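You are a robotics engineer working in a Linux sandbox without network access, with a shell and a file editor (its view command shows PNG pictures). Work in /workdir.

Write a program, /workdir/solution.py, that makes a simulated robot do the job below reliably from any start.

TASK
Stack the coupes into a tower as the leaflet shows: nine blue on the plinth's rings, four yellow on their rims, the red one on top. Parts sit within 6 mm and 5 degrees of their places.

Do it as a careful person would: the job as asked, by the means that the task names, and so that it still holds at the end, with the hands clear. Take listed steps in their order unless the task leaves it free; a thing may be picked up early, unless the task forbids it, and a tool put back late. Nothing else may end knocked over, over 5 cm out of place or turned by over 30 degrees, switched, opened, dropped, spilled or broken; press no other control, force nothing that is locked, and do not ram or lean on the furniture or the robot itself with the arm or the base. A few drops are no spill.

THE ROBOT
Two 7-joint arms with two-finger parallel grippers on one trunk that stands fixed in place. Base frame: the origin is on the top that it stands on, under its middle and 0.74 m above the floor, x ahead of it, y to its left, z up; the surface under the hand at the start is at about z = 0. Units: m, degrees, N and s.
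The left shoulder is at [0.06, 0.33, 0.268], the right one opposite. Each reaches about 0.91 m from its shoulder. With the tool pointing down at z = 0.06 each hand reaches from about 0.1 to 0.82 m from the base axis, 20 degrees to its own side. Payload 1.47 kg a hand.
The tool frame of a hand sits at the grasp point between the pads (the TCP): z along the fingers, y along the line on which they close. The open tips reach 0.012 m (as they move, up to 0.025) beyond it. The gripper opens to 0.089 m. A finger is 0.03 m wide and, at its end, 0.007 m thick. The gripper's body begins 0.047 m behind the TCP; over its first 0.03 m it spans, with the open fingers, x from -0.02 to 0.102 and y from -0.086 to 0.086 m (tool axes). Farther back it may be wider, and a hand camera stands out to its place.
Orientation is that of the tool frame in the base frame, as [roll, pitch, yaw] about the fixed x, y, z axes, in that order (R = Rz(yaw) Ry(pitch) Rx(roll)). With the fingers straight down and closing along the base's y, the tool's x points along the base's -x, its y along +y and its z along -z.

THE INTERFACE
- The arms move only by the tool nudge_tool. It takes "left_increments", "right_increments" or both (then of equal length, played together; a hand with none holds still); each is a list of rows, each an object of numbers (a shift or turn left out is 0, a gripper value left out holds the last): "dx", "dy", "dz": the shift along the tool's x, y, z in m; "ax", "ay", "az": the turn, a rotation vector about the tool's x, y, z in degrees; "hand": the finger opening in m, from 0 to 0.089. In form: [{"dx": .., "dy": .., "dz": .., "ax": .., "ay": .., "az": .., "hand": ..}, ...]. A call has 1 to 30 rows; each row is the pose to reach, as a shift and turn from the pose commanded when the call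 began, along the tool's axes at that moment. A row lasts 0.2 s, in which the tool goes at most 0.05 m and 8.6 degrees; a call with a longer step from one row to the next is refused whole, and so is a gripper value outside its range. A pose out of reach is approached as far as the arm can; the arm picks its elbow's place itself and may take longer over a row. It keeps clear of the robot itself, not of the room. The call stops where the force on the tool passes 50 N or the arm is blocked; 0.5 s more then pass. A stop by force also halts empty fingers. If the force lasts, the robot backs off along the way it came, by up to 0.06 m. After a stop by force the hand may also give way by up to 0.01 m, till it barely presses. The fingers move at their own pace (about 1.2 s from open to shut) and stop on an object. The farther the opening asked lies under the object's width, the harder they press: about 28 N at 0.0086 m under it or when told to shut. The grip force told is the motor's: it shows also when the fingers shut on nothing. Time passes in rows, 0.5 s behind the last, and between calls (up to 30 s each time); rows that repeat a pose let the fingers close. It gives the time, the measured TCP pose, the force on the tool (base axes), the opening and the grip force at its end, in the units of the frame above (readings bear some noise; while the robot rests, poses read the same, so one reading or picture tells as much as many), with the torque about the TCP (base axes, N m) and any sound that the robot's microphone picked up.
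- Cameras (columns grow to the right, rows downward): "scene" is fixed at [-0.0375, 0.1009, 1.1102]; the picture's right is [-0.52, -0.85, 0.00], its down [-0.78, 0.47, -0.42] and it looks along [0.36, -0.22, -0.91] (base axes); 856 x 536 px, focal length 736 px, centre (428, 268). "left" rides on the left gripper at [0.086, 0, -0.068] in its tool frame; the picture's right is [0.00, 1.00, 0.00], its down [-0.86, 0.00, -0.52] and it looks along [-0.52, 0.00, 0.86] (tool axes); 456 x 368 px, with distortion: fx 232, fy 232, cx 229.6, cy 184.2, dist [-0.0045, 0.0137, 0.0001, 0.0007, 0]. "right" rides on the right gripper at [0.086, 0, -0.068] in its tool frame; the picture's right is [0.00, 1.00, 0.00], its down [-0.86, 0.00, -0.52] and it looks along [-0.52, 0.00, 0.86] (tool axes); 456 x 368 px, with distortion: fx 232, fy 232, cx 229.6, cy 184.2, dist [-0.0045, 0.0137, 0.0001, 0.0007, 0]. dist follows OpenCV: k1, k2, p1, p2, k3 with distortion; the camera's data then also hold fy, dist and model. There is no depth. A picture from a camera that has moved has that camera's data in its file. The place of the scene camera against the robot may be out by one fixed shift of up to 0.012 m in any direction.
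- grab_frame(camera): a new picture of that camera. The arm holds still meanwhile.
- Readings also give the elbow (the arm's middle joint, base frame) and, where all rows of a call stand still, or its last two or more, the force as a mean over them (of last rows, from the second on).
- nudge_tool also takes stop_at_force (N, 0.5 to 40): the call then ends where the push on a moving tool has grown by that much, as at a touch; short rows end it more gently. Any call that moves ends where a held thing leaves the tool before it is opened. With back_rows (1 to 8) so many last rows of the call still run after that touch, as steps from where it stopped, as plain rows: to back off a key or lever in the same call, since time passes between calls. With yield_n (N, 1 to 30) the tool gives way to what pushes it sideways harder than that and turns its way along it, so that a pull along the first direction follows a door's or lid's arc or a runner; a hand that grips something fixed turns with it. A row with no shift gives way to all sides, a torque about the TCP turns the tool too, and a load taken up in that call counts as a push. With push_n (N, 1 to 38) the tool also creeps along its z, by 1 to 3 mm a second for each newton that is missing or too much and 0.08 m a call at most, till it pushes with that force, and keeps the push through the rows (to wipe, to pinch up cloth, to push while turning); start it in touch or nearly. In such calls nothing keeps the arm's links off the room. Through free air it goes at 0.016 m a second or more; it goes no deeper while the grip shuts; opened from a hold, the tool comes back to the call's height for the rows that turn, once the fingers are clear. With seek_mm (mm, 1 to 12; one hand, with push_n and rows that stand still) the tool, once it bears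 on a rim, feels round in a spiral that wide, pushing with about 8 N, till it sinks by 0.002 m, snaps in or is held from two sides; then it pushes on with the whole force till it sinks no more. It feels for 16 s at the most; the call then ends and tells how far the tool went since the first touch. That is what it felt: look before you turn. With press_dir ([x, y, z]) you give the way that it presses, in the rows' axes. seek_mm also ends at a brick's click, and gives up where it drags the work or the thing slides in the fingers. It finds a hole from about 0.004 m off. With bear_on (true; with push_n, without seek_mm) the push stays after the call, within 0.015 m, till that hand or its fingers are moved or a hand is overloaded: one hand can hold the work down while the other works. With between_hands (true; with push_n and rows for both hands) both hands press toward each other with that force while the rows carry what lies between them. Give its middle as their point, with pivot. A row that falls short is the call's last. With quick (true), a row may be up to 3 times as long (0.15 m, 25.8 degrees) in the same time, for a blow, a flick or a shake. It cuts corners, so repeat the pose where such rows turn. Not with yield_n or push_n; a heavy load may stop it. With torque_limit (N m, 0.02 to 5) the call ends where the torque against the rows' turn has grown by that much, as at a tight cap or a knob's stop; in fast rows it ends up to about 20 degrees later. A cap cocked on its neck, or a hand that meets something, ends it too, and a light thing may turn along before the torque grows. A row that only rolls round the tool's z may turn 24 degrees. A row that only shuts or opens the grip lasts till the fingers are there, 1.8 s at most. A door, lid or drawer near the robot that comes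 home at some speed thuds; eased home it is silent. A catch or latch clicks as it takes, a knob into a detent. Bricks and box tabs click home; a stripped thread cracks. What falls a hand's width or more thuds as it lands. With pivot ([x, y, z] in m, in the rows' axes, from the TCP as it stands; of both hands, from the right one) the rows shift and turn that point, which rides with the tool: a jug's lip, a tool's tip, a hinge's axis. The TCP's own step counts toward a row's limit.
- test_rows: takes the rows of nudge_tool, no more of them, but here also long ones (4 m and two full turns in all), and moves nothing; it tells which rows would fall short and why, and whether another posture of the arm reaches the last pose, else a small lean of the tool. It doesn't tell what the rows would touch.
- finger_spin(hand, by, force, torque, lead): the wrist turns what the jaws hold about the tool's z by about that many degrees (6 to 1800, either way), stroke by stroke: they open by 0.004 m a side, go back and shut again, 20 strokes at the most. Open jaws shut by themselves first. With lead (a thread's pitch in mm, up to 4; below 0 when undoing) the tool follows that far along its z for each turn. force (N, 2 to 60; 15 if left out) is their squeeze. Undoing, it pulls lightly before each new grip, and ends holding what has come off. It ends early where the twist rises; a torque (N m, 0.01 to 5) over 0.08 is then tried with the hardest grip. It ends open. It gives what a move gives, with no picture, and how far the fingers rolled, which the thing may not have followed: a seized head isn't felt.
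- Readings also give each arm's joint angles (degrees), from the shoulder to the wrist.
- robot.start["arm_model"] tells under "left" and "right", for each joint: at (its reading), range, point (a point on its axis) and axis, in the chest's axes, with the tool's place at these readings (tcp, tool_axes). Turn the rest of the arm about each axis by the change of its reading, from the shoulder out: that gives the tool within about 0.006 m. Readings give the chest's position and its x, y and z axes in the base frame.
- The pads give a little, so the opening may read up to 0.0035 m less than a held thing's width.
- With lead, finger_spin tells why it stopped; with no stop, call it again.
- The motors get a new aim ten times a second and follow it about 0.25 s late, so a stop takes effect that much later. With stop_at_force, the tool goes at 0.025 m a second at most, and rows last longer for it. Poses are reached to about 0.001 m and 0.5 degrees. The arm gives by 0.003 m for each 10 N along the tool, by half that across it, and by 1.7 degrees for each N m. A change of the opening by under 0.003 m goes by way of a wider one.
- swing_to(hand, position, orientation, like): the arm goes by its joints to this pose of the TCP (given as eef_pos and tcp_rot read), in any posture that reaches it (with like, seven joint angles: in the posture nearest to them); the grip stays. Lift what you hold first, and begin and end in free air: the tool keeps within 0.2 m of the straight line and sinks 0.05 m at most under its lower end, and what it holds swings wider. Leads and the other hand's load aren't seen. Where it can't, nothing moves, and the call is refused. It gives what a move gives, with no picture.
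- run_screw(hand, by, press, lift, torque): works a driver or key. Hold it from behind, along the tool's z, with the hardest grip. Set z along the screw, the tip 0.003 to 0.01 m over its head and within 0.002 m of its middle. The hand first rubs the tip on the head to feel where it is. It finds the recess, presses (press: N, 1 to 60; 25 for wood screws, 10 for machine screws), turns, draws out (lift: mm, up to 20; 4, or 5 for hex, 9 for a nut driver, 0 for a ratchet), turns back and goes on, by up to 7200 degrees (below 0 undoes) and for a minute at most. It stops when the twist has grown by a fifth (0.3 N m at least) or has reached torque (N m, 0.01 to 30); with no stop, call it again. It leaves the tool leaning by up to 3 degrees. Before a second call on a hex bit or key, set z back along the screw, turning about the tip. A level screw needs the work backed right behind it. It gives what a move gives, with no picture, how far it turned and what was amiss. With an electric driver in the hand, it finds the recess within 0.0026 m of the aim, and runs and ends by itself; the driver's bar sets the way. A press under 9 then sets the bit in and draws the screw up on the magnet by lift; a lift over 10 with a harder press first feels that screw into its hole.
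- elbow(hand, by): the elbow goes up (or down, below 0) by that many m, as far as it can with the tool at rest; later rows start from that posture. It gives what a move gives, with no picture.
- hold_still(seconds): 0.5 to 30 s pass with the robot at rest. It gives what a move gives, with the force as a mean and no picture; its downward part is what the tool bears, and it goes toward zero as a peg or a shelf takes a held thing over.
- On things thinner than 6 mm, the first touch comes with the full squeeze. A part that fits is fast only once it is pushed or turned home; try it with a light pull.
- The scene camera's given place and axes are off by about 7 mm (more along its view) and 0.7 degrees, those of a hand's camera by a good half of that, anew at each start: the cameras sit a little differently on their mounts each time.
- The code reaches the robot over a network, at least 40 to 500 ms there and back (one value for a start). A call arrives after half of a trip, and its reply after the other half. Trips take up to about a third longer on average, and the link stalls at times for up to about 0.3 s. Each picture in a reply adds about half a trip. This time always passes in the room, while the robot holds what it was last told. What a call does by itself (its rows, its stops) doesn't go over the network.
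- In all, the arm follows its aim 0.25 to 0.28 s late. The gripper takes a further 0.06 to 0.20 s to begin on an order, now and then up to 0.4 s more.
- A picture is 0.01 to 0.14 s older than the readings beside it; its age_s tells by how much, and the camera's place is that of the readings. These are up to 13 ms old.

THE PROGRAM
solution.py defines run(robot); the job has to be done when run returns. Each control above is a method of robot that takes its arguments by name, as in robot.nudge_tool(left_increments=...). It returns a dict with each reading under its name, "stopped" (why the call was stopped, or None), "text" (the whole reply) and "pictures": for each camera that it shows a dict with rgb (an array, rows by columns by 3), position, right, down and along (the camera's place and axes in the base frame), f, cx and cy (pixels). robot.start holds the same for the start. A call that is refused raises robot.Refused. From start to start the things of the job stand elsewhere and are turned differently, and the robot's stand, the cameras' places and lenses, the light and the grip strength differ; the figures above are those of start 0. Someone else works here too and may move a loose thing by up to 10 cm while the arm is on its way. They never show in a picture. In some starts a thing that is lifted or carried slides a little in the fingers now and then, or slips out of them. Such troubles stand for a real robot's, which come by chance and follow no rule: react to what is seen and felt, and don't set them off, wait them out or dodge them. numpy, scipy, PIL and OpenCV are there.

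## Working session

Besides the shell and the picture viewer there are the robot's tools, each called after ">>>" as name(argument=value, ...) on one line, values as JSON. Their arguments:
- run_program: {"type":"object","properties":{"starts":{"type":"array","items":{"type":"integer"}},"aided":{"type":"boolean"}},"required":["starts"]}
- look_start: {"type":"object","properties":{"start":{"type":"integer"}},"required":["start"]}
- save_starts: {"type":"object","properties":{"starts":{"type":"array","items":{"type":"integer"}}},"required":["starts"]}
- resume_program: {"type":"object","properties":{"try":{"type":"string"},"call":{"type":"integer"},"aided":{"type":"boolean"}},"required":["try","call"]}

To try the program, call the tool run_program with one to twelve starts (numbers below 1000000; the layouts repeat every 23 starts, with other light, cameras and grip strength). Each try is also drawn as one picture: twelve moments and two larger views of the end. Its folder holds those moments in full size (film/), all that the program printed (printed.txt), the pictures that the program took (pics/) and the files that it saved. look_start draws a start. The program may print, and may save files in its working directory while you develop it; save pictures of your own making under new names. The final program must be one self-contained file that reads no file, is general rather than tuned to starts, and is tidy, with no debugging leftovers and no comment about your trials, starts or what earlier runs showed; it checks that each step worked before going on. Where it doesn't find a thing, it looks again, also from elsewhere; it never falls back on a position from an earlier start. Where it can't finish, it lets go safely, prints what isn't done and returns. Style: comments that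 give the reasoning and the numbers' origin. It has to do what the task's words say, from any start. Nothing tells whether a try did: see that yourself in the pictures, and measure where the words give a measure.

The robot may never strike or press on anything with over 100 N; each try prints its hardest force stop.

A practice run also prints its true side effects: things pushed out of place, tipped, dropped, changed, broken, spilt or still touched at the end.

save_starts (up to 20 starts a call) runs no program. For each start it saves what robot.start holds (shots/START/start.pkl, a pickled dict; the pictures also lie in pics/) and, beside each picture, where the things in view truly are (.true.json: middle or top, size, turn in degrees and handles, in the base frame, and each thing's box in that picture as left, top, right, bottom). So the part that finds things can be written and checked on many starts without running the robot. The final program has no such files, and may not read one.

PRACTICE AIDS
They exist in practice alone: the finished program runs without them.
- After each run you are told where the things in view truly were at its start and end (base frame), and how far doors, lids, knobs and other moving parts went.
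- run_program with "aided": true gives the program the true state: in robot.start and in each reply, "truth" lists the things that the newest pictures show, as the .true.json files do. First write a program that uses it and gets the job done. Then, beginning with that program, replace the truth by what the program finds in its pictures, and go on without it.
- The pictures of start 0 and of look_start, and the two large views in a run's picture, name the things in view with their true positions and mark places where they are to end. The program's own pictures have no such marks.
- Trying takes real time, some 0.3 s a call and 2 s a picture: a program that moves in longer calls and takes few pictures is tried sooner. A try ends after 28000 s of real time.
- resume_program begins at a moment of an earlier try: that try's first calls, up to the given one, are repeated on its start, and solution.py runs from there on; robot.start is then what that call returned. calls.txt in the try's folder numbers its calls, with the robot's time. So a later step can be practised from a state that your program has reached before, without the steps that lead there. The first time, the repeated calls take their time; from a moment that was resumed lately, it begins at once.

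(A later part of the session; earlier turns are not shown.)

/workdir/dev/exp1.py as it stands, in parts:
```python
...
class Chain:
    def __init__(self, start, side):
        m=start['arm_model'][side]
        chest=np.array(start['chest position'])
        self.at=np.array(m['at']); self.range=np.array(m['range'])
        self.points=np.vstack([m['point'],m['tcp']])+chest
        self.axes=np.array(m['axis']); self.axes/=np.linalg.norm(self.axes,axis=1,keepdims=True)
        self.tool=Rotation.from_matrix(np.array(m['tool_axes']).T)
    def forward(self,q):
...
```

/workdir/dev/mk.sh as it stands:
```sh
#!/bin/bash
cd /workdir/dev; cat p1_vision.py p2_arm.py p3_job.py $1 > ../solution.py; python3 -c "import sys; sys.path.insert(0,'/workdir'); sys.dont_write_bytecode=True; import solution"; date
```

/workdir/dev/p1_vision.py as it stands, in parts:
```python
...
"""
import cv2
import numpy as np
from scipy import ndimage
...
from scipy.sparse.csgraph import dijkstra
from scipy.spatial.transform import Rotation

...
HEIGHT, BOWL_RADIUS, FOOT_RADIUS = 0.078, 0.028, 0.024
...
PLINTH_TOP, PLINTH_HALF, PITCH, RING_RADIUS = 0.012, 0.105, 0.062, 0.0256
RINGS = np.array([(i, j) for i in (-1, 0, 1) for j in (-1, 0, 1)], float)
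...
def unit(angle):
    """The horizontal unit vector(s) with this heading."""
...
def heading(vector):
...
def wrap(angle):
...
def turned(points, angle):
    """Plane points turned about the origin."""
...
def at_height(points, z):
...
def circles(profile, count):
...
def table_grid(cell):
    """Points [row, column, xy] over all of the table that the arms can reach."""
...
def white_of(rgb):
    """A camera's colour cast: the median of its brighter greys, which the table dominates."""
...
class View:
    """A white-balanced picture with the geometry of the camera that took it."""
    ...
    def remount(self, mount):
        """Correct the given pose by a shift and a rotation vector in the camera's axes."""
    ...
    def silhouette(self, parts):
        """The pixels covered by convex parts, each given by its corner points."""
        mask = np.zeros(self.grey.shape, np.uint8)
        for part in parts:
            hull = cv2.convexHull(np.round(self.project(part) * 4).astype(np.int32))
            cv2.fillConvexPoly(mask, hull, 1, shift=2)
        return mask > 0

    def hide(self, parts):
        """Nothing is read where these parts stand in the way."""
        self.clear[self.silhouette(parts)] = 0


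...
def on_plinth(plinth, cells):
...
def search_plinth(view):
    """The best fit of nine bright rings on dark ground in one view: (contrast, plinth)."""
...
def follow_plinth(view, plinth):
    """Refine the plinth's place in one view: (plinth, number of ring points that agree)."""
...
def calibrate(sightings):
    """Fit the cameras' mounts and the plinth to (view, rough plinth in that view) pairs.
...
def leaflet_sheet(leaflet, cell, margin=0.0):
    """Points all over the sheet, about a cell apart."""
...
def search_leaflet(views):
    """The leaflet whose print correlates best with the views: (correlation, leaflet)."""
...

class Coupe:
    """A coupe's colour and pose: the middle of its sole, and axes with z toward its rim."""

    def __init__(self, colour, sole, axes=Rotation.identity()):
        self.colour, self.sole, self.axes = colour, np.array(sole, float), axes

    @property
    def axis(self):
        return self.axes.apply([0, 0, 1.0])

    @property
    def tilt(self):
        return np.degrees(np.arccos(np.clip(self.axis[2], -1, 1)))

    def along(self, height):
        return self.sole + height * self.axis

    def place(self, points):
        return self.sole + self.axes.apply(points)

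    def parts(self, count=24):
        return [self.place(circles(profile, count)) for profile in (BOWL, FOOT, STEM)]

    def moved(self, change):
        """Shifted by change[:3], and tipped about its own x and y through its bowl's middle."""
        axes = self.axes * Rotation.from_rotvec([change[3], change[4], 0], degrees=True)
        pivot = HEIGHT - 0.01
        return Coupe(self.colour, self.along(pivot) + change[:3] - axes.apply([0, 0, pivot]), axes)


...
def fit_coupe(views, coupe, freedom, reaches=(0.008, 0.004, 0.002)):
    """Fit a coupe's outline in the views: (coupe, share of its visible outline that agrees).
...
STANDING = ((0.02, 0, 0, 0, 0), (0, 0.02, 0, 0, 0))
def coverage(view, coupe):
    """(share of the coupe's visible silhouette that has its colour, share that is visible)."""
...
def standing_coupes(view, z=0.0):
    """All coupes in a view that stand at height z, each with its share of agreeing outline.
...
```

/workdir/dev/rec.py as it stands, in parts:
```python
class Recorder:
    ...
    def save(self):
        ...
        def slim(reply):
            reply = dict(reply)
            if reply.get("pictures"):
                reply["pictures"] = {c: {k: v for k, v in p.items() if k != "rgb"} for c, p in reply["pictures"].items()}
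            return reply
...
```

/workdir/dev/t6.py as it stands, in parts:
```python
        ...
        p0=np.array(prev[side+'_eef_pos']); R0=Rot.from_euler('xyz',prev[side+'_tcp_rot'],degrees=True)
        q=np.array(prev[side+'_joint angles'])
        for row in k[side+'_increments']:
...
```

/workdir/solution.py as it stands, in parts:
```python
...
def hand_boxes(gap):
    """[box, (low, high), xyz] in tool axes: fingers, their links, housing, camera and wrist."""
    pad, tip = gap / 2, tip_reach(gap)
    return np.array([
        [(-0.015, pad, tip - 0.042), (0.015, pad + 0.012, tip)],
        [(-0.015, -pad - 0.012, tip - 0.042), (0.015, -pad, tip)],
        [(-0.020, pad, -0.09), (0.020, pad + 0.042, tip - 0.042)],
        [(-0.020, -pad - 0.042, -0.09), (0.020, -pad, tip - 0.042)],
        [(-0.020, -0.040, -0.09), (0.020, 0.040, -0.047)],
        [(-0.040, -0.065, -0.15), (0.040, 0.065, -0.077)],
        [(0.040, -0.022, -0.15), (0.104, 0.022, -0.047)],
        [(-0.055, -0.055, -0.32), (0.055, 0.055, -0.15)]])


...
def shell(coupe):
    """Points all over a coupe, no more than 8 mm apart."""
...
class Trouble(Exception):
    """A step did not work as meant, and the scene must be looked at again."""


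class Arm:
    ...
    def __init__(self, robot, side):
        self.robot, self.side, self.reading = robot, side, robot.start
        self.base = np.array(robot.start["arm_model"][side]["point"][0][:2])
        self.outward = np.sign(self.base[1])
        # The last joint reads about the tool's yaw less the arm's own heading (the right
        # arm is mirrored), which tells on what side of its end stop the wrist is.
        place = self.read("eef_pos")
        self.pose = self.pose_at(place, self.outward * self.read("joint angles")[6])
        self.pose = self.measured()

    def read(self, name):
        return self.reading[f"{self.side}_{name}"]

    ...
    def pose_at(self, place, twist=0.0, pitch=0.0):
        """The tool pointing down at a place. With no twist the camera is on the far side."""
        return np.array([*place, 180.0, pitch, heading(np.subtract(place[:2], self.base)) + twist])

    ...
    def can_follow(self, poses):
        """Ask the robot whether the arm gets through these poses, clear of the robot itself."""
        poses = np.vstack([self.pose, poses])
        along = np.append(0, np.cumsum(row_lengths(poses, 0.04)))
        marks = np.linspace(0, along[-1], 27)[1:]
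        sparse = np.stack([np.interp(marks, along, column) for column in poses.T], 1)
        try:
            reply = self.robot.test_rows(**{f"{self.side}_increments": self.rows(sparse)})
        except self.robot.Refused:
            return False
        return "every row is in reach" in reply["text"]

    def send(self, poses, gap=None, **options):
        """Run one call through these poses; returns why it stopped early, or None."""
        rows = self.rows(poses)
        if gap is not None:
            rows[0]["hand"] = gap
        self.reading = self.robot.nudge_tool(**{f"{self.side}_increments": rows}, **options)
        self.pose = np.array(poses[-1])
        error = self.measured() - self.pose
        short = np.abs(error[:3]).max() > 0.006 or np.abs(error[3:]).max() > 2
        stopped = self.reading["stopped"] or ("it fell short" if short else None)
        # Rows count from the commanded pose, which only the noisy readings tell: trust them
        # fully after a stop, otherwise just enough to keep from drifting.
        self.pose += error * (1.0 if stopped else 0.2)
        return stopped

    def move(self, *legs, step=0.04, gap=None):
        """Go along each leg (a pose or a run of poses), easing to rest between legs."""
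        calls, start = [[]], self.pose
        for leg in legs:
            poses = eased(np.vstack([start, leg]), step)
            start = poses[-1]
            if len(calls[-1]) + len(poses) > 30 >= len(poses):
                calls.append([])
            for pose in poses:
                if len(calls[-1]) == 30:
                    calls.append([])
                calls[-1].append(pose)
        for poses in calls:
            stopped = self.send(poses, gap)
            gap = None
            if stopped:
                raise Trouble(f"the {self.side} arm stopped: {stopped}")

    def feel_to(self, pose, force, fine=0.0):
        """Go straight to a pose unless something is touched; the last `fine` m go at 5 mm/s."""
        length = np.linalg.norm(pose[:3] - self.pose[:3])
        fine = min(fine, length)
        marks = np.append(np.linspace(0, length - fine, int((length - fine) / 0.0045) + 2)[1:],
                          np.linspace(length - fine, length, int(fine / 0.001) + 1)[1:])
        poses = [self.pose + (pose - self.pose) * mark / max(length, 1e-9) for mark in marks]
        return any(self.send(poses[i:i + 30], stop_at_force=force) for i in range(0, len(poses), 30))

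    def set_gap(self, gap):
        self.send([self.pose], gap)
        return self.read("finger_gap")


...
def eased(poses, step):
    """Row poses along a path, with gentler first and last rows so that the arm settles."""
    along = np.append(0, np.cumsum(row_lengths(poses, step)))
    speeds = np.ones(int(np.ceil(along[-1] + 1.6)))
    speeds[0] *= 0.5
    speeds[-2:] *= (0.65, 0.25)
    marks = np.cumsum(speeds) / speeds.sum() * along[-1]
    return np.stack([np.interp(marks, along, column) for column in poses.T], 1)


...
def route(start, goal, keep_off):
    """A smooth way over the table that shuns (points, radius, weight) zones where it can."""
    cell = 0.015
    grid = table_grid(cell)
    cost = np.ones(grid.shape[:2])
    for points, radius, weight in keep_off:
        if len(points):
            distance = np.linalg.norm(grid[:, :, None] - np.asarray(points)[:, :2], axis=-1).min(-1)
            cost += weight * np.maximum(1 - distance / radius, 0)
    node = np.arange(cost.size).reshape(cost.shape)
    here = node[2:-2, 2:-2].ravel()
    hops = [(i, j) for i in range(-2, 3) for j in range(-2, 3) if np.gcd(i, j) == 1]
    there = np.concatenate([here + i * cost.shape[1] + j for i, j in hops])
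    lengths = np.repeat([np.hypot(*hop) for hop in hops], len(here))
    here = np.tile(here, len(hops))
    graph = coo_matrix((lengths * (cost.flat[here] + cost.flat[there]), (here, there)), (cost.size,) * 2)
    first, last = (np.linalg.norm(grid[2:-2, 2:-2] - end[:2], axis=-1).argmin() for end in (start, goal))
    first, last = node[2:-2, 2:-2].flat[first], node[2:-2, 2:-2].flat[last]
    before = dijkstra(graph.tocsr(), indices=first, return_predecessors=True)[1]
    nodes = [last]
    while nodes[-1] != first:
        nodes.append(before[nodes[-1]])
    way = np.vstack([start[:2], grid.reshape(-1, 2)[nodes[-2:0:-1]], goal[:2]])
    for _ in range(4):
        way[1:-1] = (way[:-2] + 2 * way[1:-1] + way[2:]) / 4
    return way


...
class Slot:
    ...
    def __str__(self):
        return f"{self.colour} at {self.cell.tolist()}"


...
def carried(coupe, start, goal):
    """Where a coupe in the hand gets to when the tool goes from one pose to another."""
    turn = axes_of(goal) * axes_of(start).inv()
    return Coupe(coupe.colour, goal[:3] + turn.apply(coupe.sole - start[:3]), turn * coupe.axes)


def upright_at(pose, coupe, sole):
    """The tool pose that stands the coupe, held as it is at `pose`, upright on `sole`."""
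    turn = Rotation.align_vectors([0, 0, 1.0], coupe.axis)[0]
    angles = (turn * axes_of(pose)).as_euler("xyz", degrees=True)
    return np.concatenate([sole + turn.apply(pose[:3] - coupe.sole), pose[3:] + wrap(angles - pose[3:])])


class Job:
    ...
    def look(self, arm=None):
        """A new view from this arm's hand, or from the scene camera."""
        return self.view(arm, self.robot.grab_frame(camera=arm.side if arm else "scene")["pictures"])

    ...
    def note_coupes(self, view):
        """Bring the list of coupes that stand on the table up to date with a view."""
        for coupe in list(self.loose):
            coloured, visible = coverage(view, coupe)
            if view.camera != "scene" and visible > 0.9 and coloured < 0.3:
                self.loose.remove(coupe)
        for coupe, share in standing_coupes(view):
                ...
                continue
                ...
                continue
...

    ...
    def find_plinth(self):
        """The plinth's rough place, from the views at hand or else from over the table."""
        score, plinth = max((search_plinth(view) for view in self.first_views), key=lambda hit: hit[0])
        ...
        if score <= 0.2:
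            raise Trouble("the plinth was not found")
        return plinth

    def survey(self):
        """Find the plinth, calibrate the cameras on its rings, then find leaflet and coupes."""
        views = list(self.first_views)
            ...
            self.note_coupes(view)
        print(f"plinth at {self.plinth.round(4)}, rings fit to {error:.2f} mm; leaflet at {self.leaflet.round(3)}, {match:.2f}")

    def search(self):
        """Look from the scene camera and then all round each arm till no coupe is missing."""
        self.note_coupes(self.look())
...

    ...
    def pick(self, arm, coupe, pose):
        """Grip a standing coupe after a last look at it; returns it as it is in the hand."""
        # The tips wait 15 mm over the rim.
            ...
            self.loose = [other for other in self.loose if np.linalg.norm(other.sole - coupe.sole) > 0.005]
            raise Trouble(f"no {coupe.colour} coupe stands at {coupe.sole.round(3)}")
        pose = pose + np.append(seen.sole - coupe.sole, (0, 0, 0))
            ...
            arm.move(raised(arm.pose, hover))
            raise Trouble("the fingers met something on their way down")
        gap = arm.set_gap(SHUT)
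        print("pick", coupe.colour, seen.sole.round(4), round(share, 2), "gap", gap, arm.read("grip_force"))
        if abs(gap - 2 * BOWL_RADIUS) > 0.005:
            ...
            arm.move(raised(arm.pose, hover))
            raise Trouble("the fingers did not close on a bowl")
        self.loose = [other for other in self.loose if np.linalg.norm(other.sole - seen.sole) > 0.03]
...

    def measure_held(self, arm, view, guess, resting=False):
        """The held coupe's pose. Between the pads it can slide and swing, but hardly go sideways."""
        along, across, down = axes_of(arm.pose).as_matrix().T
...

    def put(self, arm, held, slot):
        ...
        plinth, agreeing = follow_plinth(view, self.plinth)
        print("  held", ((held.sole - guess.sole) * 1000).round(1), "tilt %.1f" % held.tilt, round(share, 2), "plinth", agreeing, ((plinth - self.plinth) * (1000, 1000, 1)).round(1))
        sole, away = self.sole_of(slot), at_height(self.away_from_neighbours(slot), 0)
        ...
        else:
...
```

View /workdir/dev/z.png

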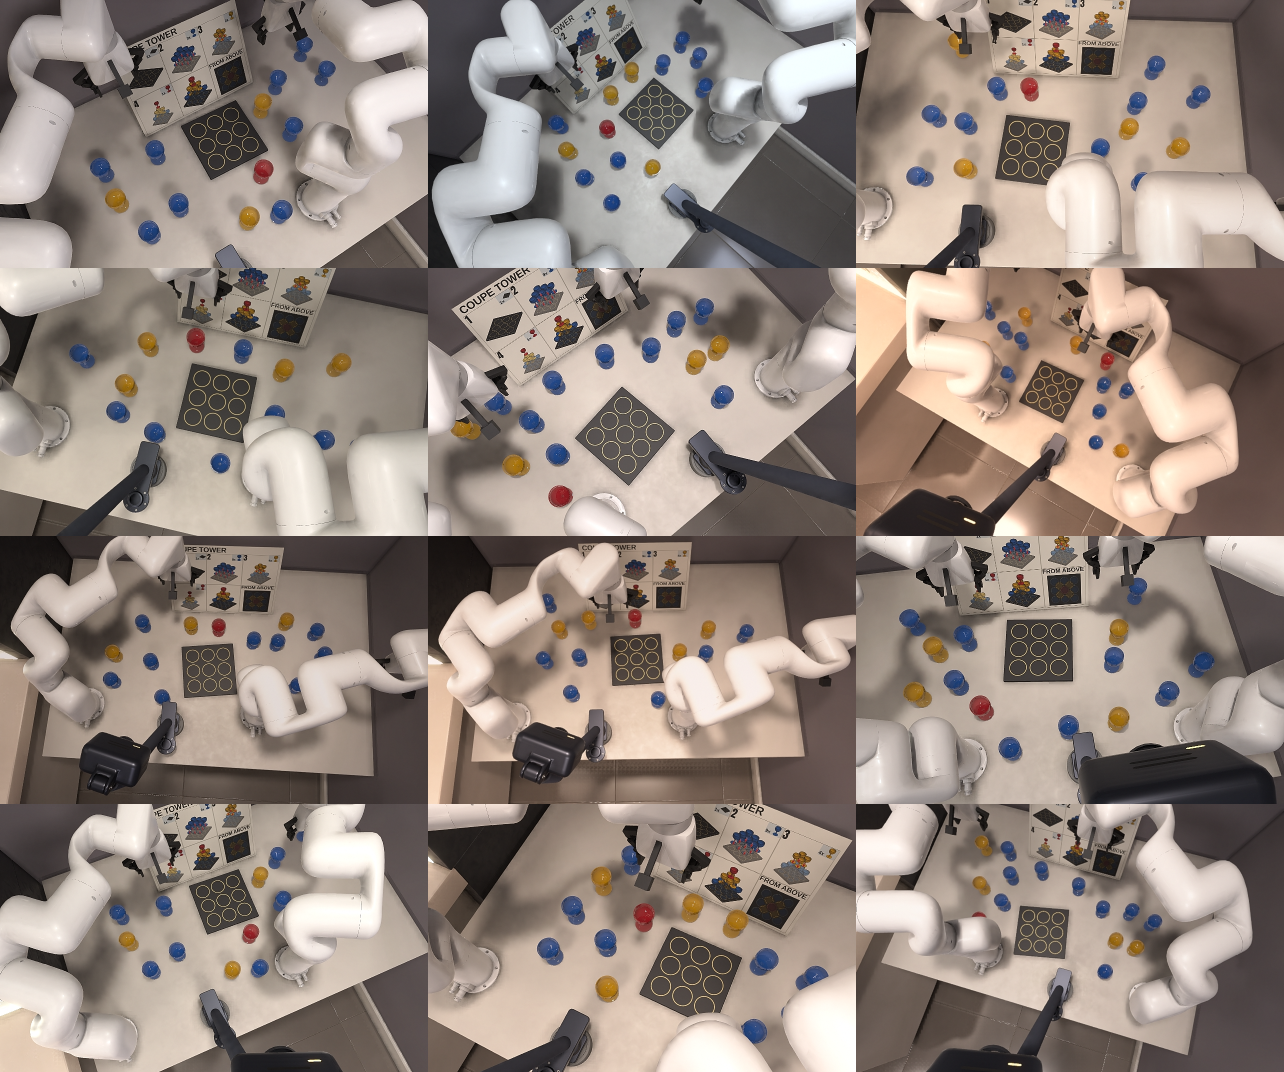

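```bash
cd /workdir/dev; cp p2_arm.py old_p2.py; cp p3_job.py old_p3.py
cat > p2_arm.py <<'E'


# ---------------------------------------------------------------- the hand's shape
# A tool pose is [x, y, z, roll, pitch, yaw] as the robot reads it, with roll near 180 and the
# yaw (the heading of the camera's side) not wrapped. A pitch above 0 lowers the camera.

WIDE, AJAR, SHUT = 0.080, 0.066, 0.040   # to come over a bowl, to let go, to grip with full force


def axes_of(pose):
    return Rotation.from_euler("xyz", pose[3:], degrees=True)


def shifted(pose, by):
    return pose + np.pad(by, (0, 6 - len(by)))


def raised(pose, by):
    return shifted(pose, (0, 0, by))


def backed(pose, z):
    """The pose drawn back along its fingers to the height z."""
    fingers = axes_of(pose).apply([0, 0, 1.0])
    return shifted(pose, fingers * (z - pose[2]) / fingers[2])


def hand_boxes(gap):
    """[box, (low, high), xyz] in tool axes: fingers, their links, housing, camera and wrist."""
    # The tips swing on an arc: 0.012 beyond the TCP when open, 0.025 when shut.
    pad, tip = gap / 2, 0.012 + 0.013 * np.sqrt(max(1 - (gap / 0.089) ** 2, 0))
    return np.array([
        [(-0.015, pad, tip - 0.042), (0.015, pad + 0.012, tip)],
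        [(-0.015, -pad - 0.012, tip - 0.042), (0.015, -pad, tip)],
        [(-0.020, pad, -0.09), (0.020, pad + 0.042, tip - 0.042)],
        [(-0.020, -pad - 0.042, -0.09), (0.020, -pad, tip - 0.042)],
        [(-0.020, -0.040, -0.09), (0.020, 0.040, -0.047)],
        [(-0.040, -0.065, -0.15), (0.040, 0.065, -0.077)],
        [(0.040, -0.022, -0.15), (0.104, 0.022, -0.047)],
        [(-0.055, -0.055, -0.32), (0.055, 0.055, -0.15)]])


def hand_corners(pose, gap):
    """[box, corner, xyz] in the base frame."""
    picks = np.indices((2, 2, 2)).reshape(3, -1).T
    return pose[:3] + hand_boxes(gap)[:, picks, np.arange(3)] @ axes_of(pose).as_matrix().T


def clearance(pose, gap, points):
    """The least distance between the hand and these points, up to 0.05."""
    local = (points - pose[:3]) @ axes_of(pose).as_matrix()
    local = local[(np.abs(local[:, :2]) < 0.16).all(1) & (local[:, 2] < 0.08)][:, None]
    boxes = hand_boxes(gap)
    outside = np.maximum(np.maximum(boxes[:, 0] - local, local - boxes[:, 1]), 0)
    return np.sqrt((outside ** 2).sum(-1).min(initial=0.05 ** 2))


# ---------------------------------------------------------------- paths

def rows_along(poses, step):
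    """Each pose's distance along a path, in rows of this step or 8.3 degrees (8.6 may be)."""
    change = np.diff(poses, axis=0)
    rows = np.maximum(np.linalg.norm(change[:, :3], axis=1) / step, np.abs(change[:, 3:]).sum(1) / 8.3)
    return np.append(0, np.cumsum(rows + 1e-6))


def eased(poses, step):
    """Row poses along a path, with gentler first and last rows so that the arm settles."""
    along = rows_along(poses, step)
    speeds = np.ones(int(np.ceil(along[-1] + 1.6)))
    speeds[0] *= 0.5
    speeds[-2:] *= (0.65, 0.25)
    marks = np.cumsum(speeds) / speeds.sum() * along[-1]
    return np.stack([np.interp(marks, along, column) for column in poses.T], 1)


def rows_of(start, legs, step=0.04):
    """The row poses of each leg, which is a pose or a run of poses."""
    runs = []
    for leg in legs:
        runs.append(eased(np.vstack([start, leg]), step))
        start = runs[-1][-1]
    return runs


def thinned(poses, count):
    """At most count of the poses: those that lie nearest the line of their neighbours go."""
    while len(poses) > count:
        scaled = poses * (1, 1, 1, 0.002, 0.002, 0.002)
        chord, spoke = scaled[2:] - scaled[:-2], scaled[1:-1] - scaled[:-2]
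        length = np.linalg.norm(chord, axis=1, keepdims=True) + 1e-9
        along = np.clip((spoke * chord).sum(1, keepdims=True) / length ** 2, 0, 1)
        # Long chords count as bent, since a turn between two rows must stay far under 180.
        bend = np.linalg.norm(spoke - along * chord, axis=1) + 0.2 * length[:, 0] ** 2
        poses = np.delete(poses, bend.argmin() + 1, 0)
    return poses


def route(start, goal, keep_off):
    """A smooth way over the table that shuns (points, radius, weight) zones where it can."""
    cell = 0.015
    grid = table_grid(cell)
    cost = np.ones(grid.shape[:2])
    for points, radius, weight in keep_off:
        if len(points):
            cost += weight * np.maximum(1 - KDTree(np.asarray(points)[:, :2]).query(grid)[0] / radius, 0)
    node = np.arange(cost.size).reshape(cost.shape)
    here = node[2:-2, 2:-2].ravel()
    hops = [(i, j) for i in range(-2, 3) for j in range(-2, 3) if np.gcd(i, j) == 1]
    there = np.concatenate([here + i * cost.shape[1] + j for i, j in hops])
    lengths = np.repeat([np.hypot(*hop) for hop in hops], len(here))
    here = np.tile(here, len(hops))
    graph = coo_matrix((lengths * (cost.flat[here] + cost.flat[there]), (here, there)), (cost.size,) * 2)
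    first, last = (np.linalg.norm(grid[2:-2, 2:-2] - end[:2], axis=-1).argmin() for end in (start, goal))
    first, last = node[2:-2, 2:-2].flat[first], node[2:-2, 2:-2].flat[last]
    before = dijkstra(graph.tocsr(), indices=first, return_predecessors=True)[1]
    nodes = [last]
    while nodes[-1] != first:
        nodes.append(before[nodes[-1]])
    way = np.vstack([start[:2], grid.reshape(-1, 2)[nodes[-2:0:-1]], goal[:2]])
    for _ in range(4):
        way[1:-1] = (way[:-2] + 2 * way[1:-1] + way[2:]) / 4
    return way


# ---------------------------------------------------------------- an arm

class Trouble(Exception):
    """A step did not work as meant, and the scene must be looked at again."""


class Arm:
    """One arm: its model, its commanded pose, its latest readings and its moves."""

    def __init__(self, robot, side):
        self.robot, self.side, self.reading = robot, side, robot.start
        self.model = {name: np.array(values) for name, values in robot.start["arm_model"][side].items()}
        self.joints = np.vstack([self.model["point"], self.model["tcp"]]) + robot.start["chest position"]
        self.base = self.joints[0, :2]
        self.outward = np.sign(self.base[1])
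        # The last joint reads about the tool's yaw less the arm's own heading (the right
        # arm is mirrored), which tells on what side of its end stop the wrist is.
        self.pose = self.pose_at(self.read("eef_pos"), self.outward * self.angles[6])
        self.pose = self.measured()

    def read(self, name):
        return self.reading[f"{self.side}_{name}"]

    @property
    def angles(self):
        return np.array(self.read("joint angles"))

    def measured(self):
        pose = np.concatenate([self.read("eef_pos"), self.read("tcp_rot")])
        pose[3:] = self.pose[3:] + wrap(pose[3:] - self.pose[3:])
        return pose

    def reach(self, place):
        return np.linalg.norm(np.asarray(place)[..., :2] - self.base, axis=-1)

    def pose_at(self, place, twist=0.0, pitch=0.0):
        """The tool pointing down at a place. With no twist the camera is on the far side."""
        return np.array([*place, 180.0, pitch, heading(np.subtract(place[:2], self.base)) + twist])

    def twist(self, pose):
        return pose[5] - heading(pose[:2] - self.base)

    # ------------------------------------------------------------ the model

    def skeleton(self, angles):
        """The joints' points (the TCP last) and axes, and the tool's axes, at these angles."""
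        turn, points, axes = np.eye(3), [self.joints[0]], []
        for axis, change, link in zip(self.model["axis"], np.radians(angles - self.model["at"]),
                                      np.diff(self.joints, axis=0)):
            axes.append(turn @ axis)
            turn = turn @ cv2.Rodrigues(change * axis)[0]
            points.append(points[-1] + turn @ link)
        return np.array(points), np.array(axes), turn @ self.model["tool_axes"].T

    def solve(self, pose, angles, free=np.ones(7)):
        """The joint angles for a pose, or None. The least change of the angles, which this
        finds, is also the robot's choice: the elbows agree to about 5 mm."""
        goal = axes_of(pose).as_matrix()
        for _ in range(15):
            points, axes, tool = self.skeleton(angles)
            error = np.append(pose[:3] - points[-1], 0.3 * cv2.Rodrigues(goal @ tool.T)[0])
            if np.abs(error).max() < 0.001:
                return angles
            jacobian = np.hstack([np.cross(axes, points[-1] - points[:-1]), 0.3 * axes]).T * free
            step = np.degrees(jacobian.T @ np.linalg.solve(jacobian @ jacobian.T + 1e-5 * np.eye(6), error))
            angles = angles + step / max(np.abs(step).max() / 25, 1)
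        return None

    def posture(self, pose, swivel=0.0):
        """The angles for a pose with the elbow on top and the third joint at swivel, or None."""
        first = -self.outward * heading(pose[:2] - self.base) - swivel
        return self.solve(pose, np.array([first, -10, swivel, 140, 0, 60, self.outward * self.twist(pose)]),
                          free=np.arange(7) != 2)

    def slack(self, angles):
        """How far the joints are from their nearest end stop."""
        return np.abs(self.model["range"] - angles[:, None]).min() * (
            1 if (np.clip(angles, *self.model["range"].T) == angles).all() else -1)

    def bulk(self, angles):
        """Balls (middles, radii) that hold the upper arm, the elbow, the forearm and the wrist."""
        points, axes, _ = self.skeleton(angles)
        # The forearm's own axis passes 0.08 m beside the elbow joint.
        bend = points[4] + axes[4] * ((points[3] - points[4]) @ axes[4])
        return np.array([points[2], points[3], bend, points[4], points[6]]), np.array([0.06, 0.09, 0.06, 0.09, 0.06])

    # ------------------------------------------------------------ moves

    def rows(self, poses):
        back = axes_of(self.pose).inv()
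        return [dict(zip(("dx", "dy", "dz", "ax", "ay", "az"),
                         back.apply(pose[:3] - self.pose[:3]).tolist()
                         + (back * axes_of(pose)).as_rotvec(degrees=True).tolist())) for pose in poses]

    def can_follow(self, poses):
        """Ask the robot whether the arm gets through these poses, clear of the robot itself."""
        rows = self.rows(thinned(np.vstack([self.pose, poses]), 31)[1:])
        try:
            reply = self.robot.test_rows(**{f"{self.side}_increments": rows})
        except self.robot.Refused as refusal:  #D
            dbg("refused", refusal)  #D
            return False  #D
        except self.robot.Refused:
            return False
        if "every row is in reach" not in reply["text"]: dbg("   test_rows:", reply["text"][:200])  #D
        return "every row is in reach" in reply["text"]

    def settle(self, reading, pose):
        """Take in the reply to a move to this pose; returns why the arm isn't there, or None."""
        self.reading, self.pose = reading, np.array(pose)
        error = self.measured() - self.pose
        short = np.abs(error[:3]).max() > 0.006 or np.abs(error[3:]).max() > 2
        stopped = reading["stopped"] or ("it fell short" if short else None)
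        # Rows count from the commanded pose, which only the noisy readings tell: trust them
        # fully after a stop, otherwise just enough to keep from drifting.
        self.pose += error * (1.0 if stopped else 0.2)
        return stopped

    def send(self, poses, gap=None, **options):
        """Run one call through these poses; returns why it stopped early, or None."""
        rows = self.rows(poses)
        if gap is not None:
            rows[0]["hand"] = gap
        return self.settle(self.robot.nudge_tool(**{f"{self.side}_increments": rows}, **options), poses[-1])

    def move(self, *legs, step=0.04, gap=None):
        """Go along each leg, easing to rest between legs."""
        calls = [[]]
        for poses in rows_of(self.pose, legs, step):
            if len(calls[-1]) + len(poses) > 30 >= len(poses):
                calls.append([])
            for pose in poses:
                if len(calls[-1]) == 30:
                    calls.append([])
                calls[-1].append(pose)
        for poses in calls:
            stopped = self.send(poses, gap)
            gap = None
            if stopped:
                raise Trouble(f"the {self.side} arm stopped: {stopped}")

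    def feel_to(self, pose, force, fine=0.0):
        """Go straight to a pose unless something is touched; the last `fine` m go at 5 mm/s."""
        length = np.linalg.norm(pose[:3] - self.pose[:3])
        fine = min(fine, length)
        marks = np.append(np.linspace(0, length - fine, int((length - fine) / 0.0045) + 2)[1:],
                          np.linspace(length - fine, length, int(fine / 0.001) + 1)[1:])
        poses = [self.pose + (pose - self.pose) * mark / max(length, 1e-9) for mark in marks]
        return any(self.send(poses[i:i + 30], stop_at_force=force) for i in range(0, len(poses), 30))

    def set_gap(self, gap):
        self.send([self.pose], gap)
        return self.read("finger_gap")

    def swivel_to(self, angles):
        """Change the arm's posture and leave the tool where it is."""
        try:
            self.settle(self.robot.swing_to(hand=self.side, position=self.pose[:3].tolist(),
                                            orientation=wrap(self.pose[3:]).tolist(), like=angles.tolist()), self.pose)
        except self.robot.Refused:
            pass
E
cat > p3_job.py <<'E'


# ---------------------------------------------------------------- the job

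COUNTS = {"blue": 9, "yellow": 4, "red": 1}
GRIP_HEIGHT = HEIGHT - 0.006   # of the TCP over the sole: the pads cover the bowl's straight wall
OVER = 0.025                   # room under a travelling hand or foot; a coupe may slide down a little
MAX_TWIST = 140                # the wrist ends at 175 degrees, and near that the elbow swings wide
CRAMPED = 0.215                # nearer to its own base than this, an arm can't point straight down
WALLS = 0.61                   # the room's walls stand at least this far to each side of the plinth
POLE = np.array([-0.03, 0.0])  # the robot's camera pole


class Slot:
    """A place in the tower, by its level and its cell in pitches from the plinth's middle."""

    def __init__(self, colour, level, cell):
        self.colour, self.level, self.cell = colour, level, np.array(cell, float)
        self.coupe = None

    def __str__(self):
        return f"{self.colour} at {self.cell.tolist()}"


Move = namedtuple("Move", "arm coupe pick put sole slot")


def grip_pose(arm, sole, twist, pitch=0.0):
    """The tool round a standing coupe.

    Upright, the pads sit 5 mm toward the camera, away from the neighbours in the tower.
    Leaning, they stay 8 mm further back, which keeps the lowered camera higher.
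    """
    pose = arm.pose_at(sole + (0, 0, GRIP_HEIGHT), twist, pitch)
    return shifted(pose, axes_of(pose).apply((0, 0, -0.008) if pitch else (0.005, 0, 0)))


def carried(coupe, start, goal):
    """Where a coupe in the hand gets to when the tool goes from one pose to another."""
    turn = axes_of(goal) * axes_of(start).inv()
    return Coupe(coupe.colour, goal[:3] + turn.apply(coupe.sole - start[:3]), turn * coupe.axes)


def upright_at(pose, coupe, sole):
    """The tool pose that stands the coupe, held as it is at `pose`, upright on `sole`."""
    turn = Rotation.align_vectors([0, 0, 1.0], coupe.axis)[0]
    angles = (turn * axes_of(pose)).as_euler("xyz", degrees=True)
    return np.concatenate([sole + turn.apply(pose[:3] - coupe.sole), pose[3:] + wrap(angles - pose[3:])])


class Job:
    def __init__(self, robot):
        self.robot = robot
        self.arms = [Arm(robot, "left"), Arm(robot, "right")]
        pictures = robot.start["pictures"]
        self.white = {camera: white_of(picture["rgb"]) for camera, picture in pictures.items()}
        self.mounts = {camera: np.zeros(6) for camera in pictures}
        self.views = [self.view(arm, pictures) for arm in (None, *self.arms)]
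        self.leaflet = search_leaflet(self.views)[1]
        self.middle = self.leaflet[1]
        self.plinth = self.front = None
        self.parked = set()
        self.slots = ([Slot("blue", 0, cell) for cell in RINGS]
                      + [Slot("yellow", 1, cell / 2) for cell in RINGS if cell.all()] + [Slot("red", 2, (0, 0))])
        self.loose = []

    def other(self, arm):
        return self.arms[arm is self.arms[0]]

    def placed(self):
        return [slot.coupe for slot in self.slots if slot.coupe]

    def coupes(self, but=None):
        return [coupe for coupe in self.loose + self.placed() if coupe is not but]

    def sole_of(self, slot):
        return at_height(on_plinth(self.plinth, slot.cell), PLINTH_TOP + slot.level * HEIGHT)

    # ------------------------------------------------------------ looking

    def view(self, arm, pictures):
        camera = arm.side if arm else "scene"
        view = View(camera, pictures[camera], self.white[camera], self.mounts[camera])
        if arm:
            view = view.without(hand_corners(arm.pose, arm.read("finger_gap"))[:2])
            # The finger links and the housing fill the picture's lower edge.
            view.clear[int(0.82 * len(view.clear)):] = 0
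        return view

    def look(self, arm=None):
        """A new view from this arm's hand, or from the scene camera."""
        return self.view(arm, self.robot.grab_frame(camera=arm.side if arm else "scene")["pictures"])

    def apart(self, view, coupe):
        """The view less the places where known coupes of the same colour would blur an outline."""
        return view.without([part for other in self.coupes(but=coupe) if other.colour == coupe.colour
                             and np.linalg.norm(other.sole - coupe.sole) > 0.03 for part in other.parts()])

    def note_coupes(self, view):
        """Bring the list of coupes that stand on the table up to date with a view."""
        for coupe in list(self.loose):
            coloured, visible = coverage(view, coupe)
            if view.camera != "scene" and visible > 0.9 and coloured < 0.3:
                dbg("  gone", coupe.colour, coupe.sole.round(3))  #D
                self.loose.remove(coupe)
        for coupe, share in standing_coupes(view):
            on_slate = np.abs(turned(coupe.sole[:2] - self.plinth[:2], -self.plinth[2])).max() < PLINTH_HALF
            behind = turned(coupe.sole[:2] - self.leaflet[:2], -self.leaflet[2])
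            if share < 0.55 or on_slate or (behind[0] > -0.02 and abs(behind[1]) < 0.22):
                continue
            known = [other for other in self.loose if np.linalg.norm(other.sole - coupe.sole) < 0.045]
            if known and view.camera == "scene":
                continue
            if not known: dbg("  new", coupe.colour, coupe.sole.round(3), view.camera, round(share, 2))  #D
            self.loose = [other for other in self.loose if other not in known] + [coupe]

    def missing(self):
        seen = [coupe.colour for coupe in self.coupes()]
        return [colour for colour, count in COUNTS.items() if seen.count(colour) < count]

    def find_plinth(self):
        """The plinth's rough place, from the views at hand or else from over the table."""
        score, plinth = max((search_plinth(view) for view in self.views), key=lambda hit: hit[0])
        for arm, x in ((arm, x) for x in (0.40, 0.30, 0.48) for arm in self.arms):
            # With all nine rings in view the contrast is 0.25 or more, with six under 0.15.
            if score <= 0.2 and self.go(arm, arm.pose_at((x, self.middle + 0.08 * arm.outward, 0.34))):
                score, plinth = search_plinth(self.look(arm))
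        if score <= 0.2:
            raise Trouble("the plinth was not found")
        return plinth

    def survey(self):
        """Find the plinth, calibrate the cameras on its rings, then find leaflet and coupes."""
        for arm in self.arms:
            arm.move(raised(arm.pose, max(0.34 - arm.pose[2], 0)))
        self.plinth = self.find_plinth()
        self.middle = self.plinth[1]
        sightings = []
        for arm in self.arms:
            for twist, aside in ((-100, 0.07), (0, -0.04), (100, 0.07))[::1 if arm.twist(arm.pose) < 0 else -1]:
                away = unit(heading(self.plinth[:2] - arm.base))
                aside = max(aside, 0.29 - arm.reach(self.plinth))
                if not any(self.go(arm, arm.pose_at(at_height(self.plinth[:2] + aside * away, 0.22), twist * share))
                           for share in (1.0, 0.7, 0.4)):
                    continue
                self.views.append(self.look(arm))
                contrast, rough = search_plinth(self.views[-1])
                rough, agreeing = follow_plinth(self.views[-1], rough if contrast > 0.2 else self.plinth)
                dbg("cal", arm.side, round(arm.twist(arm.pose)), round(contrast, 2), agreeing, rough.round(4))  #D
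                if agreeing > 60:
                    sightings.append((self.views[-1], rough))
                    self.plinth = rough
        contrast, rough = search_plinth(self.views[0])
        if contrast > 0.2:
            sightings.append((self.views[0], follow_plinth(self.views[0], rough)[0]))
        self.plinth, mounts, error = calibrate(sightings)
        self.mounts.update(mounts)
        for view in self.views:
            view.remount(self.mounts[view.camera])
        self.leaflet = search_leaflet(self.views)[1]
        for view in self.views:
            self.note_coupes(view)
        dbg(f"plinth at {self.plinth.round(4)}, rings fit to {error:.2f} mm; leaflet at {self.leaflet.round(3)}", {k: (v * 1000).round(1) for k, v in mounts.items()})  #D

    def search(self, near=None):
        """Look from the scene camera and then all round each arm till no coupe is missing."""
        if self.missing():
            self.note_coupes(self.look())
        places = [(arm, (x, self.middle + aside * arm.outward), twist) for arm in self.arms
                  for x, aside, twist in ((0.38, 0.42, 0), (0.45, 0.28, -130 * arm.outward), (0.30, 0.08, 0),
                                          (0.48, 0.05, 0), (0.24, 0.48, 0), (0.54, 0.40, 0), (0.2, 0.0, 90 * arm.outward))]
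        places.sort(key=lambda place: place[0] in self.parked)
        if near is not None:
            places.sort(key=lambda place: np.linalg.norm(place[1] - near[:2]))
        for arm, place, twist in places:
            if self.missing() and self.go(arm, arm.pose_at((*place, 0.34), twist)):
                self.note_coupes(self.look(arm))

    # ------------------------------------------------------------ getting about

    def obstacles(self, but=None):
        return np.concatenate([coupe.shell() for coupe in self.coupes(but)]
                              + [leaflet_sheet(self.leaflet, 0.012, margin=0.01)])

    def wall_room(self, arm, angles, pose):
        """How far the arm and its hand stay from the walls. The back one is behind the leaflet."""
        middles, radii = arm.bulk(angles)
        points = np.vstack([middles, hand_corners(pose, WIDE).reshape(-1, 3)])
        room = np.minimum(WALLS - np.abs(points[:, 1] - self.middle), self.leaflet[0] + 0.19 - points[:, 0])
        return (room - np.pad(radii, (0, len(points) - len(radii)))).min()

    def way(self, arm, start, goal, under=0.025, holding=None):
        """Legs from one pose to another: back along the fingers, across at a safe height, down.

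        `under` is how far the hand or its load reaches below the TCP.
        """
        z = max(start[2], goal[2], PLINTH_TOP + HEIGHT + OVER + under)
        first, last = backed(start, z), backed(goal, z)
        other, sheet = self.other(arm), leaflet_sheet(self.leaflet, 0.04)
        soles = [coupe.sole for coupe in self.coupes(but=holding)]
        # An arm can't fold close to its base, and the hand sweeps 0.11 round its TCP.
        zones = [([arm.base], 0.30, 60), ([POLE, other.base], 0.24, 60), ([other.pose], 0.33, 60),
                 (sheet[sheet[:, 2] > z - under - OVER], 0.08, 200), (sheet[sheet[:, 2] > z], 0.14, 200),
                 ([sole for sole in soles if sole[2] + HEIGHT + 0.01 > z - under], 0.15, 200)]
        if holding:
            # Should it slip, it had better not land on another coupe.
            zones += [(soles, 0.09, 4), ([sole for sole in soles if sole[2] > 0.005], 0.11, 10)]
        places = route(first, last, zones)
        share = np.append(0, np.cumsum(np.linalg.norm(np.diff(places, axis=0), axis=1) + 1e-9))
        share /= share[-1]
        across = first + share[:, None] * (last - first)
        across[:, :2] = places
        # The wrist's own twist changes evenly, so it never passes its end stop.
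        across[:, 5] = heading((places - arm.base).T) + arm.twist(first) + share * (arm.twist(last) - arm.twist(first))
        return [first] * int(z - start[2] > 0.002) + [across] + [goal] * int(z - goal[2] > 0.002)

    def passable(self, arm, empty, loaded=(), coupe=None):
        """Whether the arm gets along these legs, the loaded ones with the coupe in its hand."""
        runs = rows_of(arm.pose, [*empty, *loaded])
        poses, gripped = np.vstack(runs), sum(map(len, runs[:len(empty)]))
        angles, points = arm.angles, self.obstacles(but=coupe)
        # A way out of a tight spot may be as tight as the spot.
        slack, room = min(arm.slack(angles) - 1, 3), min(self.wall_room(arm, angles, arm.pose) - 0.01, 0)
        for index, pose in enumerate(poses):
            angles = arm.solve(pose, angles)
            if angles is None or arm.slack(angles) < slack: dbg("   joints", index, len(poses), angles if angles is None else angles.round())  #D
            elif self.wall_room(arm, angles, pose) < room: dbg("   wall", index, len(poses), angles.round(), pose.round(2))  #D
            if angles is None or arm.slack(angles) < slack or self.wall_room(arm, angles, pose) < room:
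                return False
            near = clearance(pose, WIDE if index < gripped else AJAR, points)
            if index >= gripped:
                near = min(near, carried(coupe, poses[gripped - 1] if gripped else arm.pose, pose).clearance(points))
            if near < 0.001:
                dbg("   near", index, gripped, len(poses), pose.round(3))  #D
                return False
        return arm.can_follow(poses)

    def straighten(self, arm):
        """Undo the elbow's drift: rows leave it a little further out each time round."""
        upright = arm.posture(arm.pose)
        if (upright is not None and abs(arm.angles[2]) > 20 and arm.slack(upright) > 3
                and self.wall_room(arm, upright, arm.pose) > min(self.wall_room(arm, arm.angles, arm.pose), 0.02)
                and clearance(arm.pose, WIDE, self.obstacles()) > 0.04):
            arm.swivel_to(upright)

    def travel(self, arm, pose, gap=None):
        """Take the empty hand to a pose, if it can get there."""
        legs = self.way(arm, arm.pose, pose)
        if not self.passable(arm, legs):
            return False
        self.parked.discard(arm)
        arm.move(*legs, step=0.048, gap=gap)
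        return True

    def park(self, arm):
        """Take an arm out of the other's way."""
        for aside, x in ((aside, x) for aside in (0.44, 0.38, 0.32) for x in (0.40, 0.47, 0.32)):
            pose = arm.pose_at((x, self.middle + aside * arm.outward, 0.32))
            if arm not in self.parked and self.travel(arm, pose):
                self.straighten(arm)
                self.parked.add(arm)
        if arm not in self.parked: dbg("COULD NOT PARK", arm.side)  #D

    def go(self, arm, pose):
        """Take the empty hand to a pose with the other arm out of the way, if it can get there."""
        if arm.posture(pose) is None:
            return False
        self.park(self.other(arm))
        self.straighten(arm)
        return self.travel(arm, pose)

    # ------------------------------------------------------------ choosing

    def strain(self, arm, pose):
        """A cost for holding a pose: 0 if that is easy, infinite if the arm can't."""
        angles = arm.posture(pose)
        if angles is None or arm.slack(angles) < 3 or self.other(arm).reach(pose) < 0.14:
            return np.inf
        return (max(15 - arm.slack(angles), 0) / 15 + 20 * max(0.02 - self.wall_room(arm, angles, pose), 0)
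                + 20 * max(0.21 - self.other(arm).reach(pose), 0))

    def grips(self, arm, sole, gap, twists, pitch, points):
        """(cost, pose) of the grips round a sole that keep the hand off these points, best first."""
        points = points[np.linalg.norm(points[:, :2] - sole[:2], axis=1) < 0.35]
        options = []
        for twist in twists:
            pose = grip_pose(arm, sole, twist, pitch)
            room = clearance(pose, gap, points)
            if room > 0.002 and abs(twist) < MAX_TWIST:
                options.append((0.005 / min(room, 0.02) + self.strain(arm, pose), pose))
        return sorted((option for option in options if option[0] < np.inf), key=lambda option: option[0])

    def picks(self, arm, coupe, pitch, points):
        """A leaning hand needs its wrist further out than the coupe, so it can hardly twist."""
        twists = np.arange(-45, 46, 15) if pitch else np.arange(-135, 136, 15)
        options = self.grips(arm, coupe.sole, WIDE, twists, pitch, points)
        return [(cost + bool(pitch) * abs(arm.twist(pose)) / 60, pose) for cost, pose in options]

    def puts(self, arm, slot, points):
        sole = self.sole_of(slot)
        twist = wrap(self.plinth[2] + heading(self.front) - heading(sole[:2] - arm.base))
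        return [(cost + abs(arm.twist(pose) - twist) / 30, pose)
                for cost, pose in self.grips(arm, sole, AJAR, twist + np.array([0, -20, 20, -40, 40]), 0, points)]

    def choose_front(self):
        """Bowls stand 6 mm apart, too close for a finger. So each level grows from one corner
        along a diagonal, with the fingers across it and the camera ahead, where it sees the
        foot on bare slate. Take the diagonal that suits the arms best."""
        def strain(front):
            self.front = front
            costs = [[min([cost for cost, _ in self.puts(arm, slot, self.obstacles())], default=9) for arm in self.arms]
                     for slot in self.slots]
            return np.min(costs, 1).sum() + 0.1 * np.sum(costs) + abs(wrap(self.plinth[2] + heading(front))) / 45

        self.front = min((cell for cell in RINGS if cell.all()), key=strain)
        dbg("front", self.front, wrap(self.plinth[2] + heading(self.front)))  #D

    def next_slots(self):
        """The open slots of the lowest open level that have no open slot behind them."""
        gaps = [slot for slot in self.slots if not slot.coupe]
        gaps = [slot for slot in gaps if slot.level == gaps[0].level]
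        return [slot for slot in gaps
                if not any(other is not slot and ((slot.cell - other.cell) * self.front >= 0).all() for other in gaps)]

    def entry(self, move):
        """The pose in which the coupe is measured before it goes in: up a little, and ahead."""
        ahead = 0.02 * unit(self.plinth[2] + heading(self.front)) * bool(move.slot)
        return shifted(move.put, (*ahead, OVER))

    def pairings(self, arm, coupe, picks, puts):
        """A few unlike combinations of (cost, pose) picks and (cost, pose, sole, slot) puts."""
        options = [(pick_cost + put_cost + (abs(arm.twist(pick) - arm.twist(put)) + abs(arm.twist(pick) - arm.twist(arm.pose))) / 300,
                    Move(arm, coupe, pick, put, sole, slot)) for pick_cost, pick in picks for put_cost, put, sole, slot in puts]
        tried = []
        for _, move in sorted(options, key=lambda option: option[0]):
            if len(tried) < 5 and all(abs(move.pick[5] - other.pick[5]) > 25 or np.linalg.norm(move.sole - other.sole) > 0.05
                                      or abs(move.put[5] - other.put[5]) > 30 for other in tried):
                tried.append(move)
                yield move

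    def into_tower(self, coupes):
        """Moves that bring one of these coupes straight into the tower, best first."""
        slots, pairs = self.next_slots(), []
        for arm in self.arms:
            for coupe in coupes:
                if coupe.colour == slots[0].colour and CRAMPED - 0.01 < arm.reach(coupe.sole) < 0.72:
                    # An arm close to the plinth can fill only some slots, so it goes first.
                    pairs.append((np.linalg.norm(coupe.sole[:2] - self.plinth[:2]) + 0.4 * (arm in self.parked)
                                  + 3 * max(arm.reach(coupe.sole) - self.other(arm).reach(coupe.sole), 0)
                                  - (arm.reach(self.plinth) < CRAMPED + 1.5 * PITCH), arm, coupe))
        for _, arm, coupe in sorted(pairs, key=lambda pair: pair[0]):
            points = self.obstacles(but=coupe)
            # The slots nearest the arm's base are best left to the other arm.
            puts = [(cost - arm.reach(pose), pose, self.sole_of(slot), slot)
                    for slot in slots for cost, pose in self.puts(arm, slot, points)]
            if puts:
                yield from self.pairings(arm, coupe, self.picks(arm, coupe, 0, points), puts)

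    def free_spots(self, arm, coupe, taker):
        """Soles on the bare table, nearest first, where the taker can grip a coupe from above."""
        spots = table_grid(0.03).reshape(-1, 2)
        off_plinth = np.abs(turned(spots - self.plinth[:2], -self.plinth[2])).max(1) - PLINTH_HALF
        good = ((off_plinth > 0.06) & (np.abs(spots[:, 1] - self.middle) < WALLS - 0.14)
                & (spots[:, 0] > 0.12) & (spots[:, 0] < self.leaflet[0] - 0.06)
                & (np.maximum(arm.reach(spots), taker.reach(spots)) < 0.66)
                & (np.min([each.reach(spots) for each in self.arms], 0) > CRAMPED + 0.03)
                & (np.linalg.norm(spots - coupe.sole[:2], axis=1) > 0.03))
        for other in self.coupes(but=coupe):
            good &= np.linalg.norm(spots - other.sole[:2], axis=1) > 0.085
        for lane in self.lanes(but=coupe):
            good &= np.linalg.norm(spots - lane, axis=1) > 0.08
        return sorted(at_height(spots[good], 0), key=lambda spot: np.linalg.norm(spot - coupe.sole))

    def lanes(self, but=None):
        """Where the lowered camera must go to get the coupes that stand close to a base."""
        return [coupe.sole[:2] + 0.11 * unit(heading(coupe.sole[:2] - arm.base))
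                for coupe in self.cramped() if coupe is not but for arm in self.arms if arm.reach(coupe.sole) < CRAMPED]

    def cramped(self):
        """The coupes too close to one arm's base for it, and too close or too far for the other."""
        return [coupe for coupe in self.loose for arm in self.arms if arm.reach(coupe.sole) < CRAMPED
                and (arm.reach(coupe.sole) < 0.18 or self.other(arm).reach(coupe.sole) > 0.62)]

    def aside(self, coupe, hand_over=False):
        """Moves that set a coupe down where it is easier to get."""
        points = self.obstacles(but=coupe)
        for arm in sorted(self.arms, key=lambda arm: arm.reach(coupe.sole)):
            takers = [self.other(arm), arm] if hand_over or arm.reach(self.plinth) < CRAMPED + PITCH else [arm]
            for taker in takers:
                for pitch in (0, 20, 32, 44):
                    picks, puts = self.picks(arm, coupe, pitch, points), []
                    for spot in self.free_spots(arm, coupe, taker) if picks else ():
                        if len(puts) < 12:
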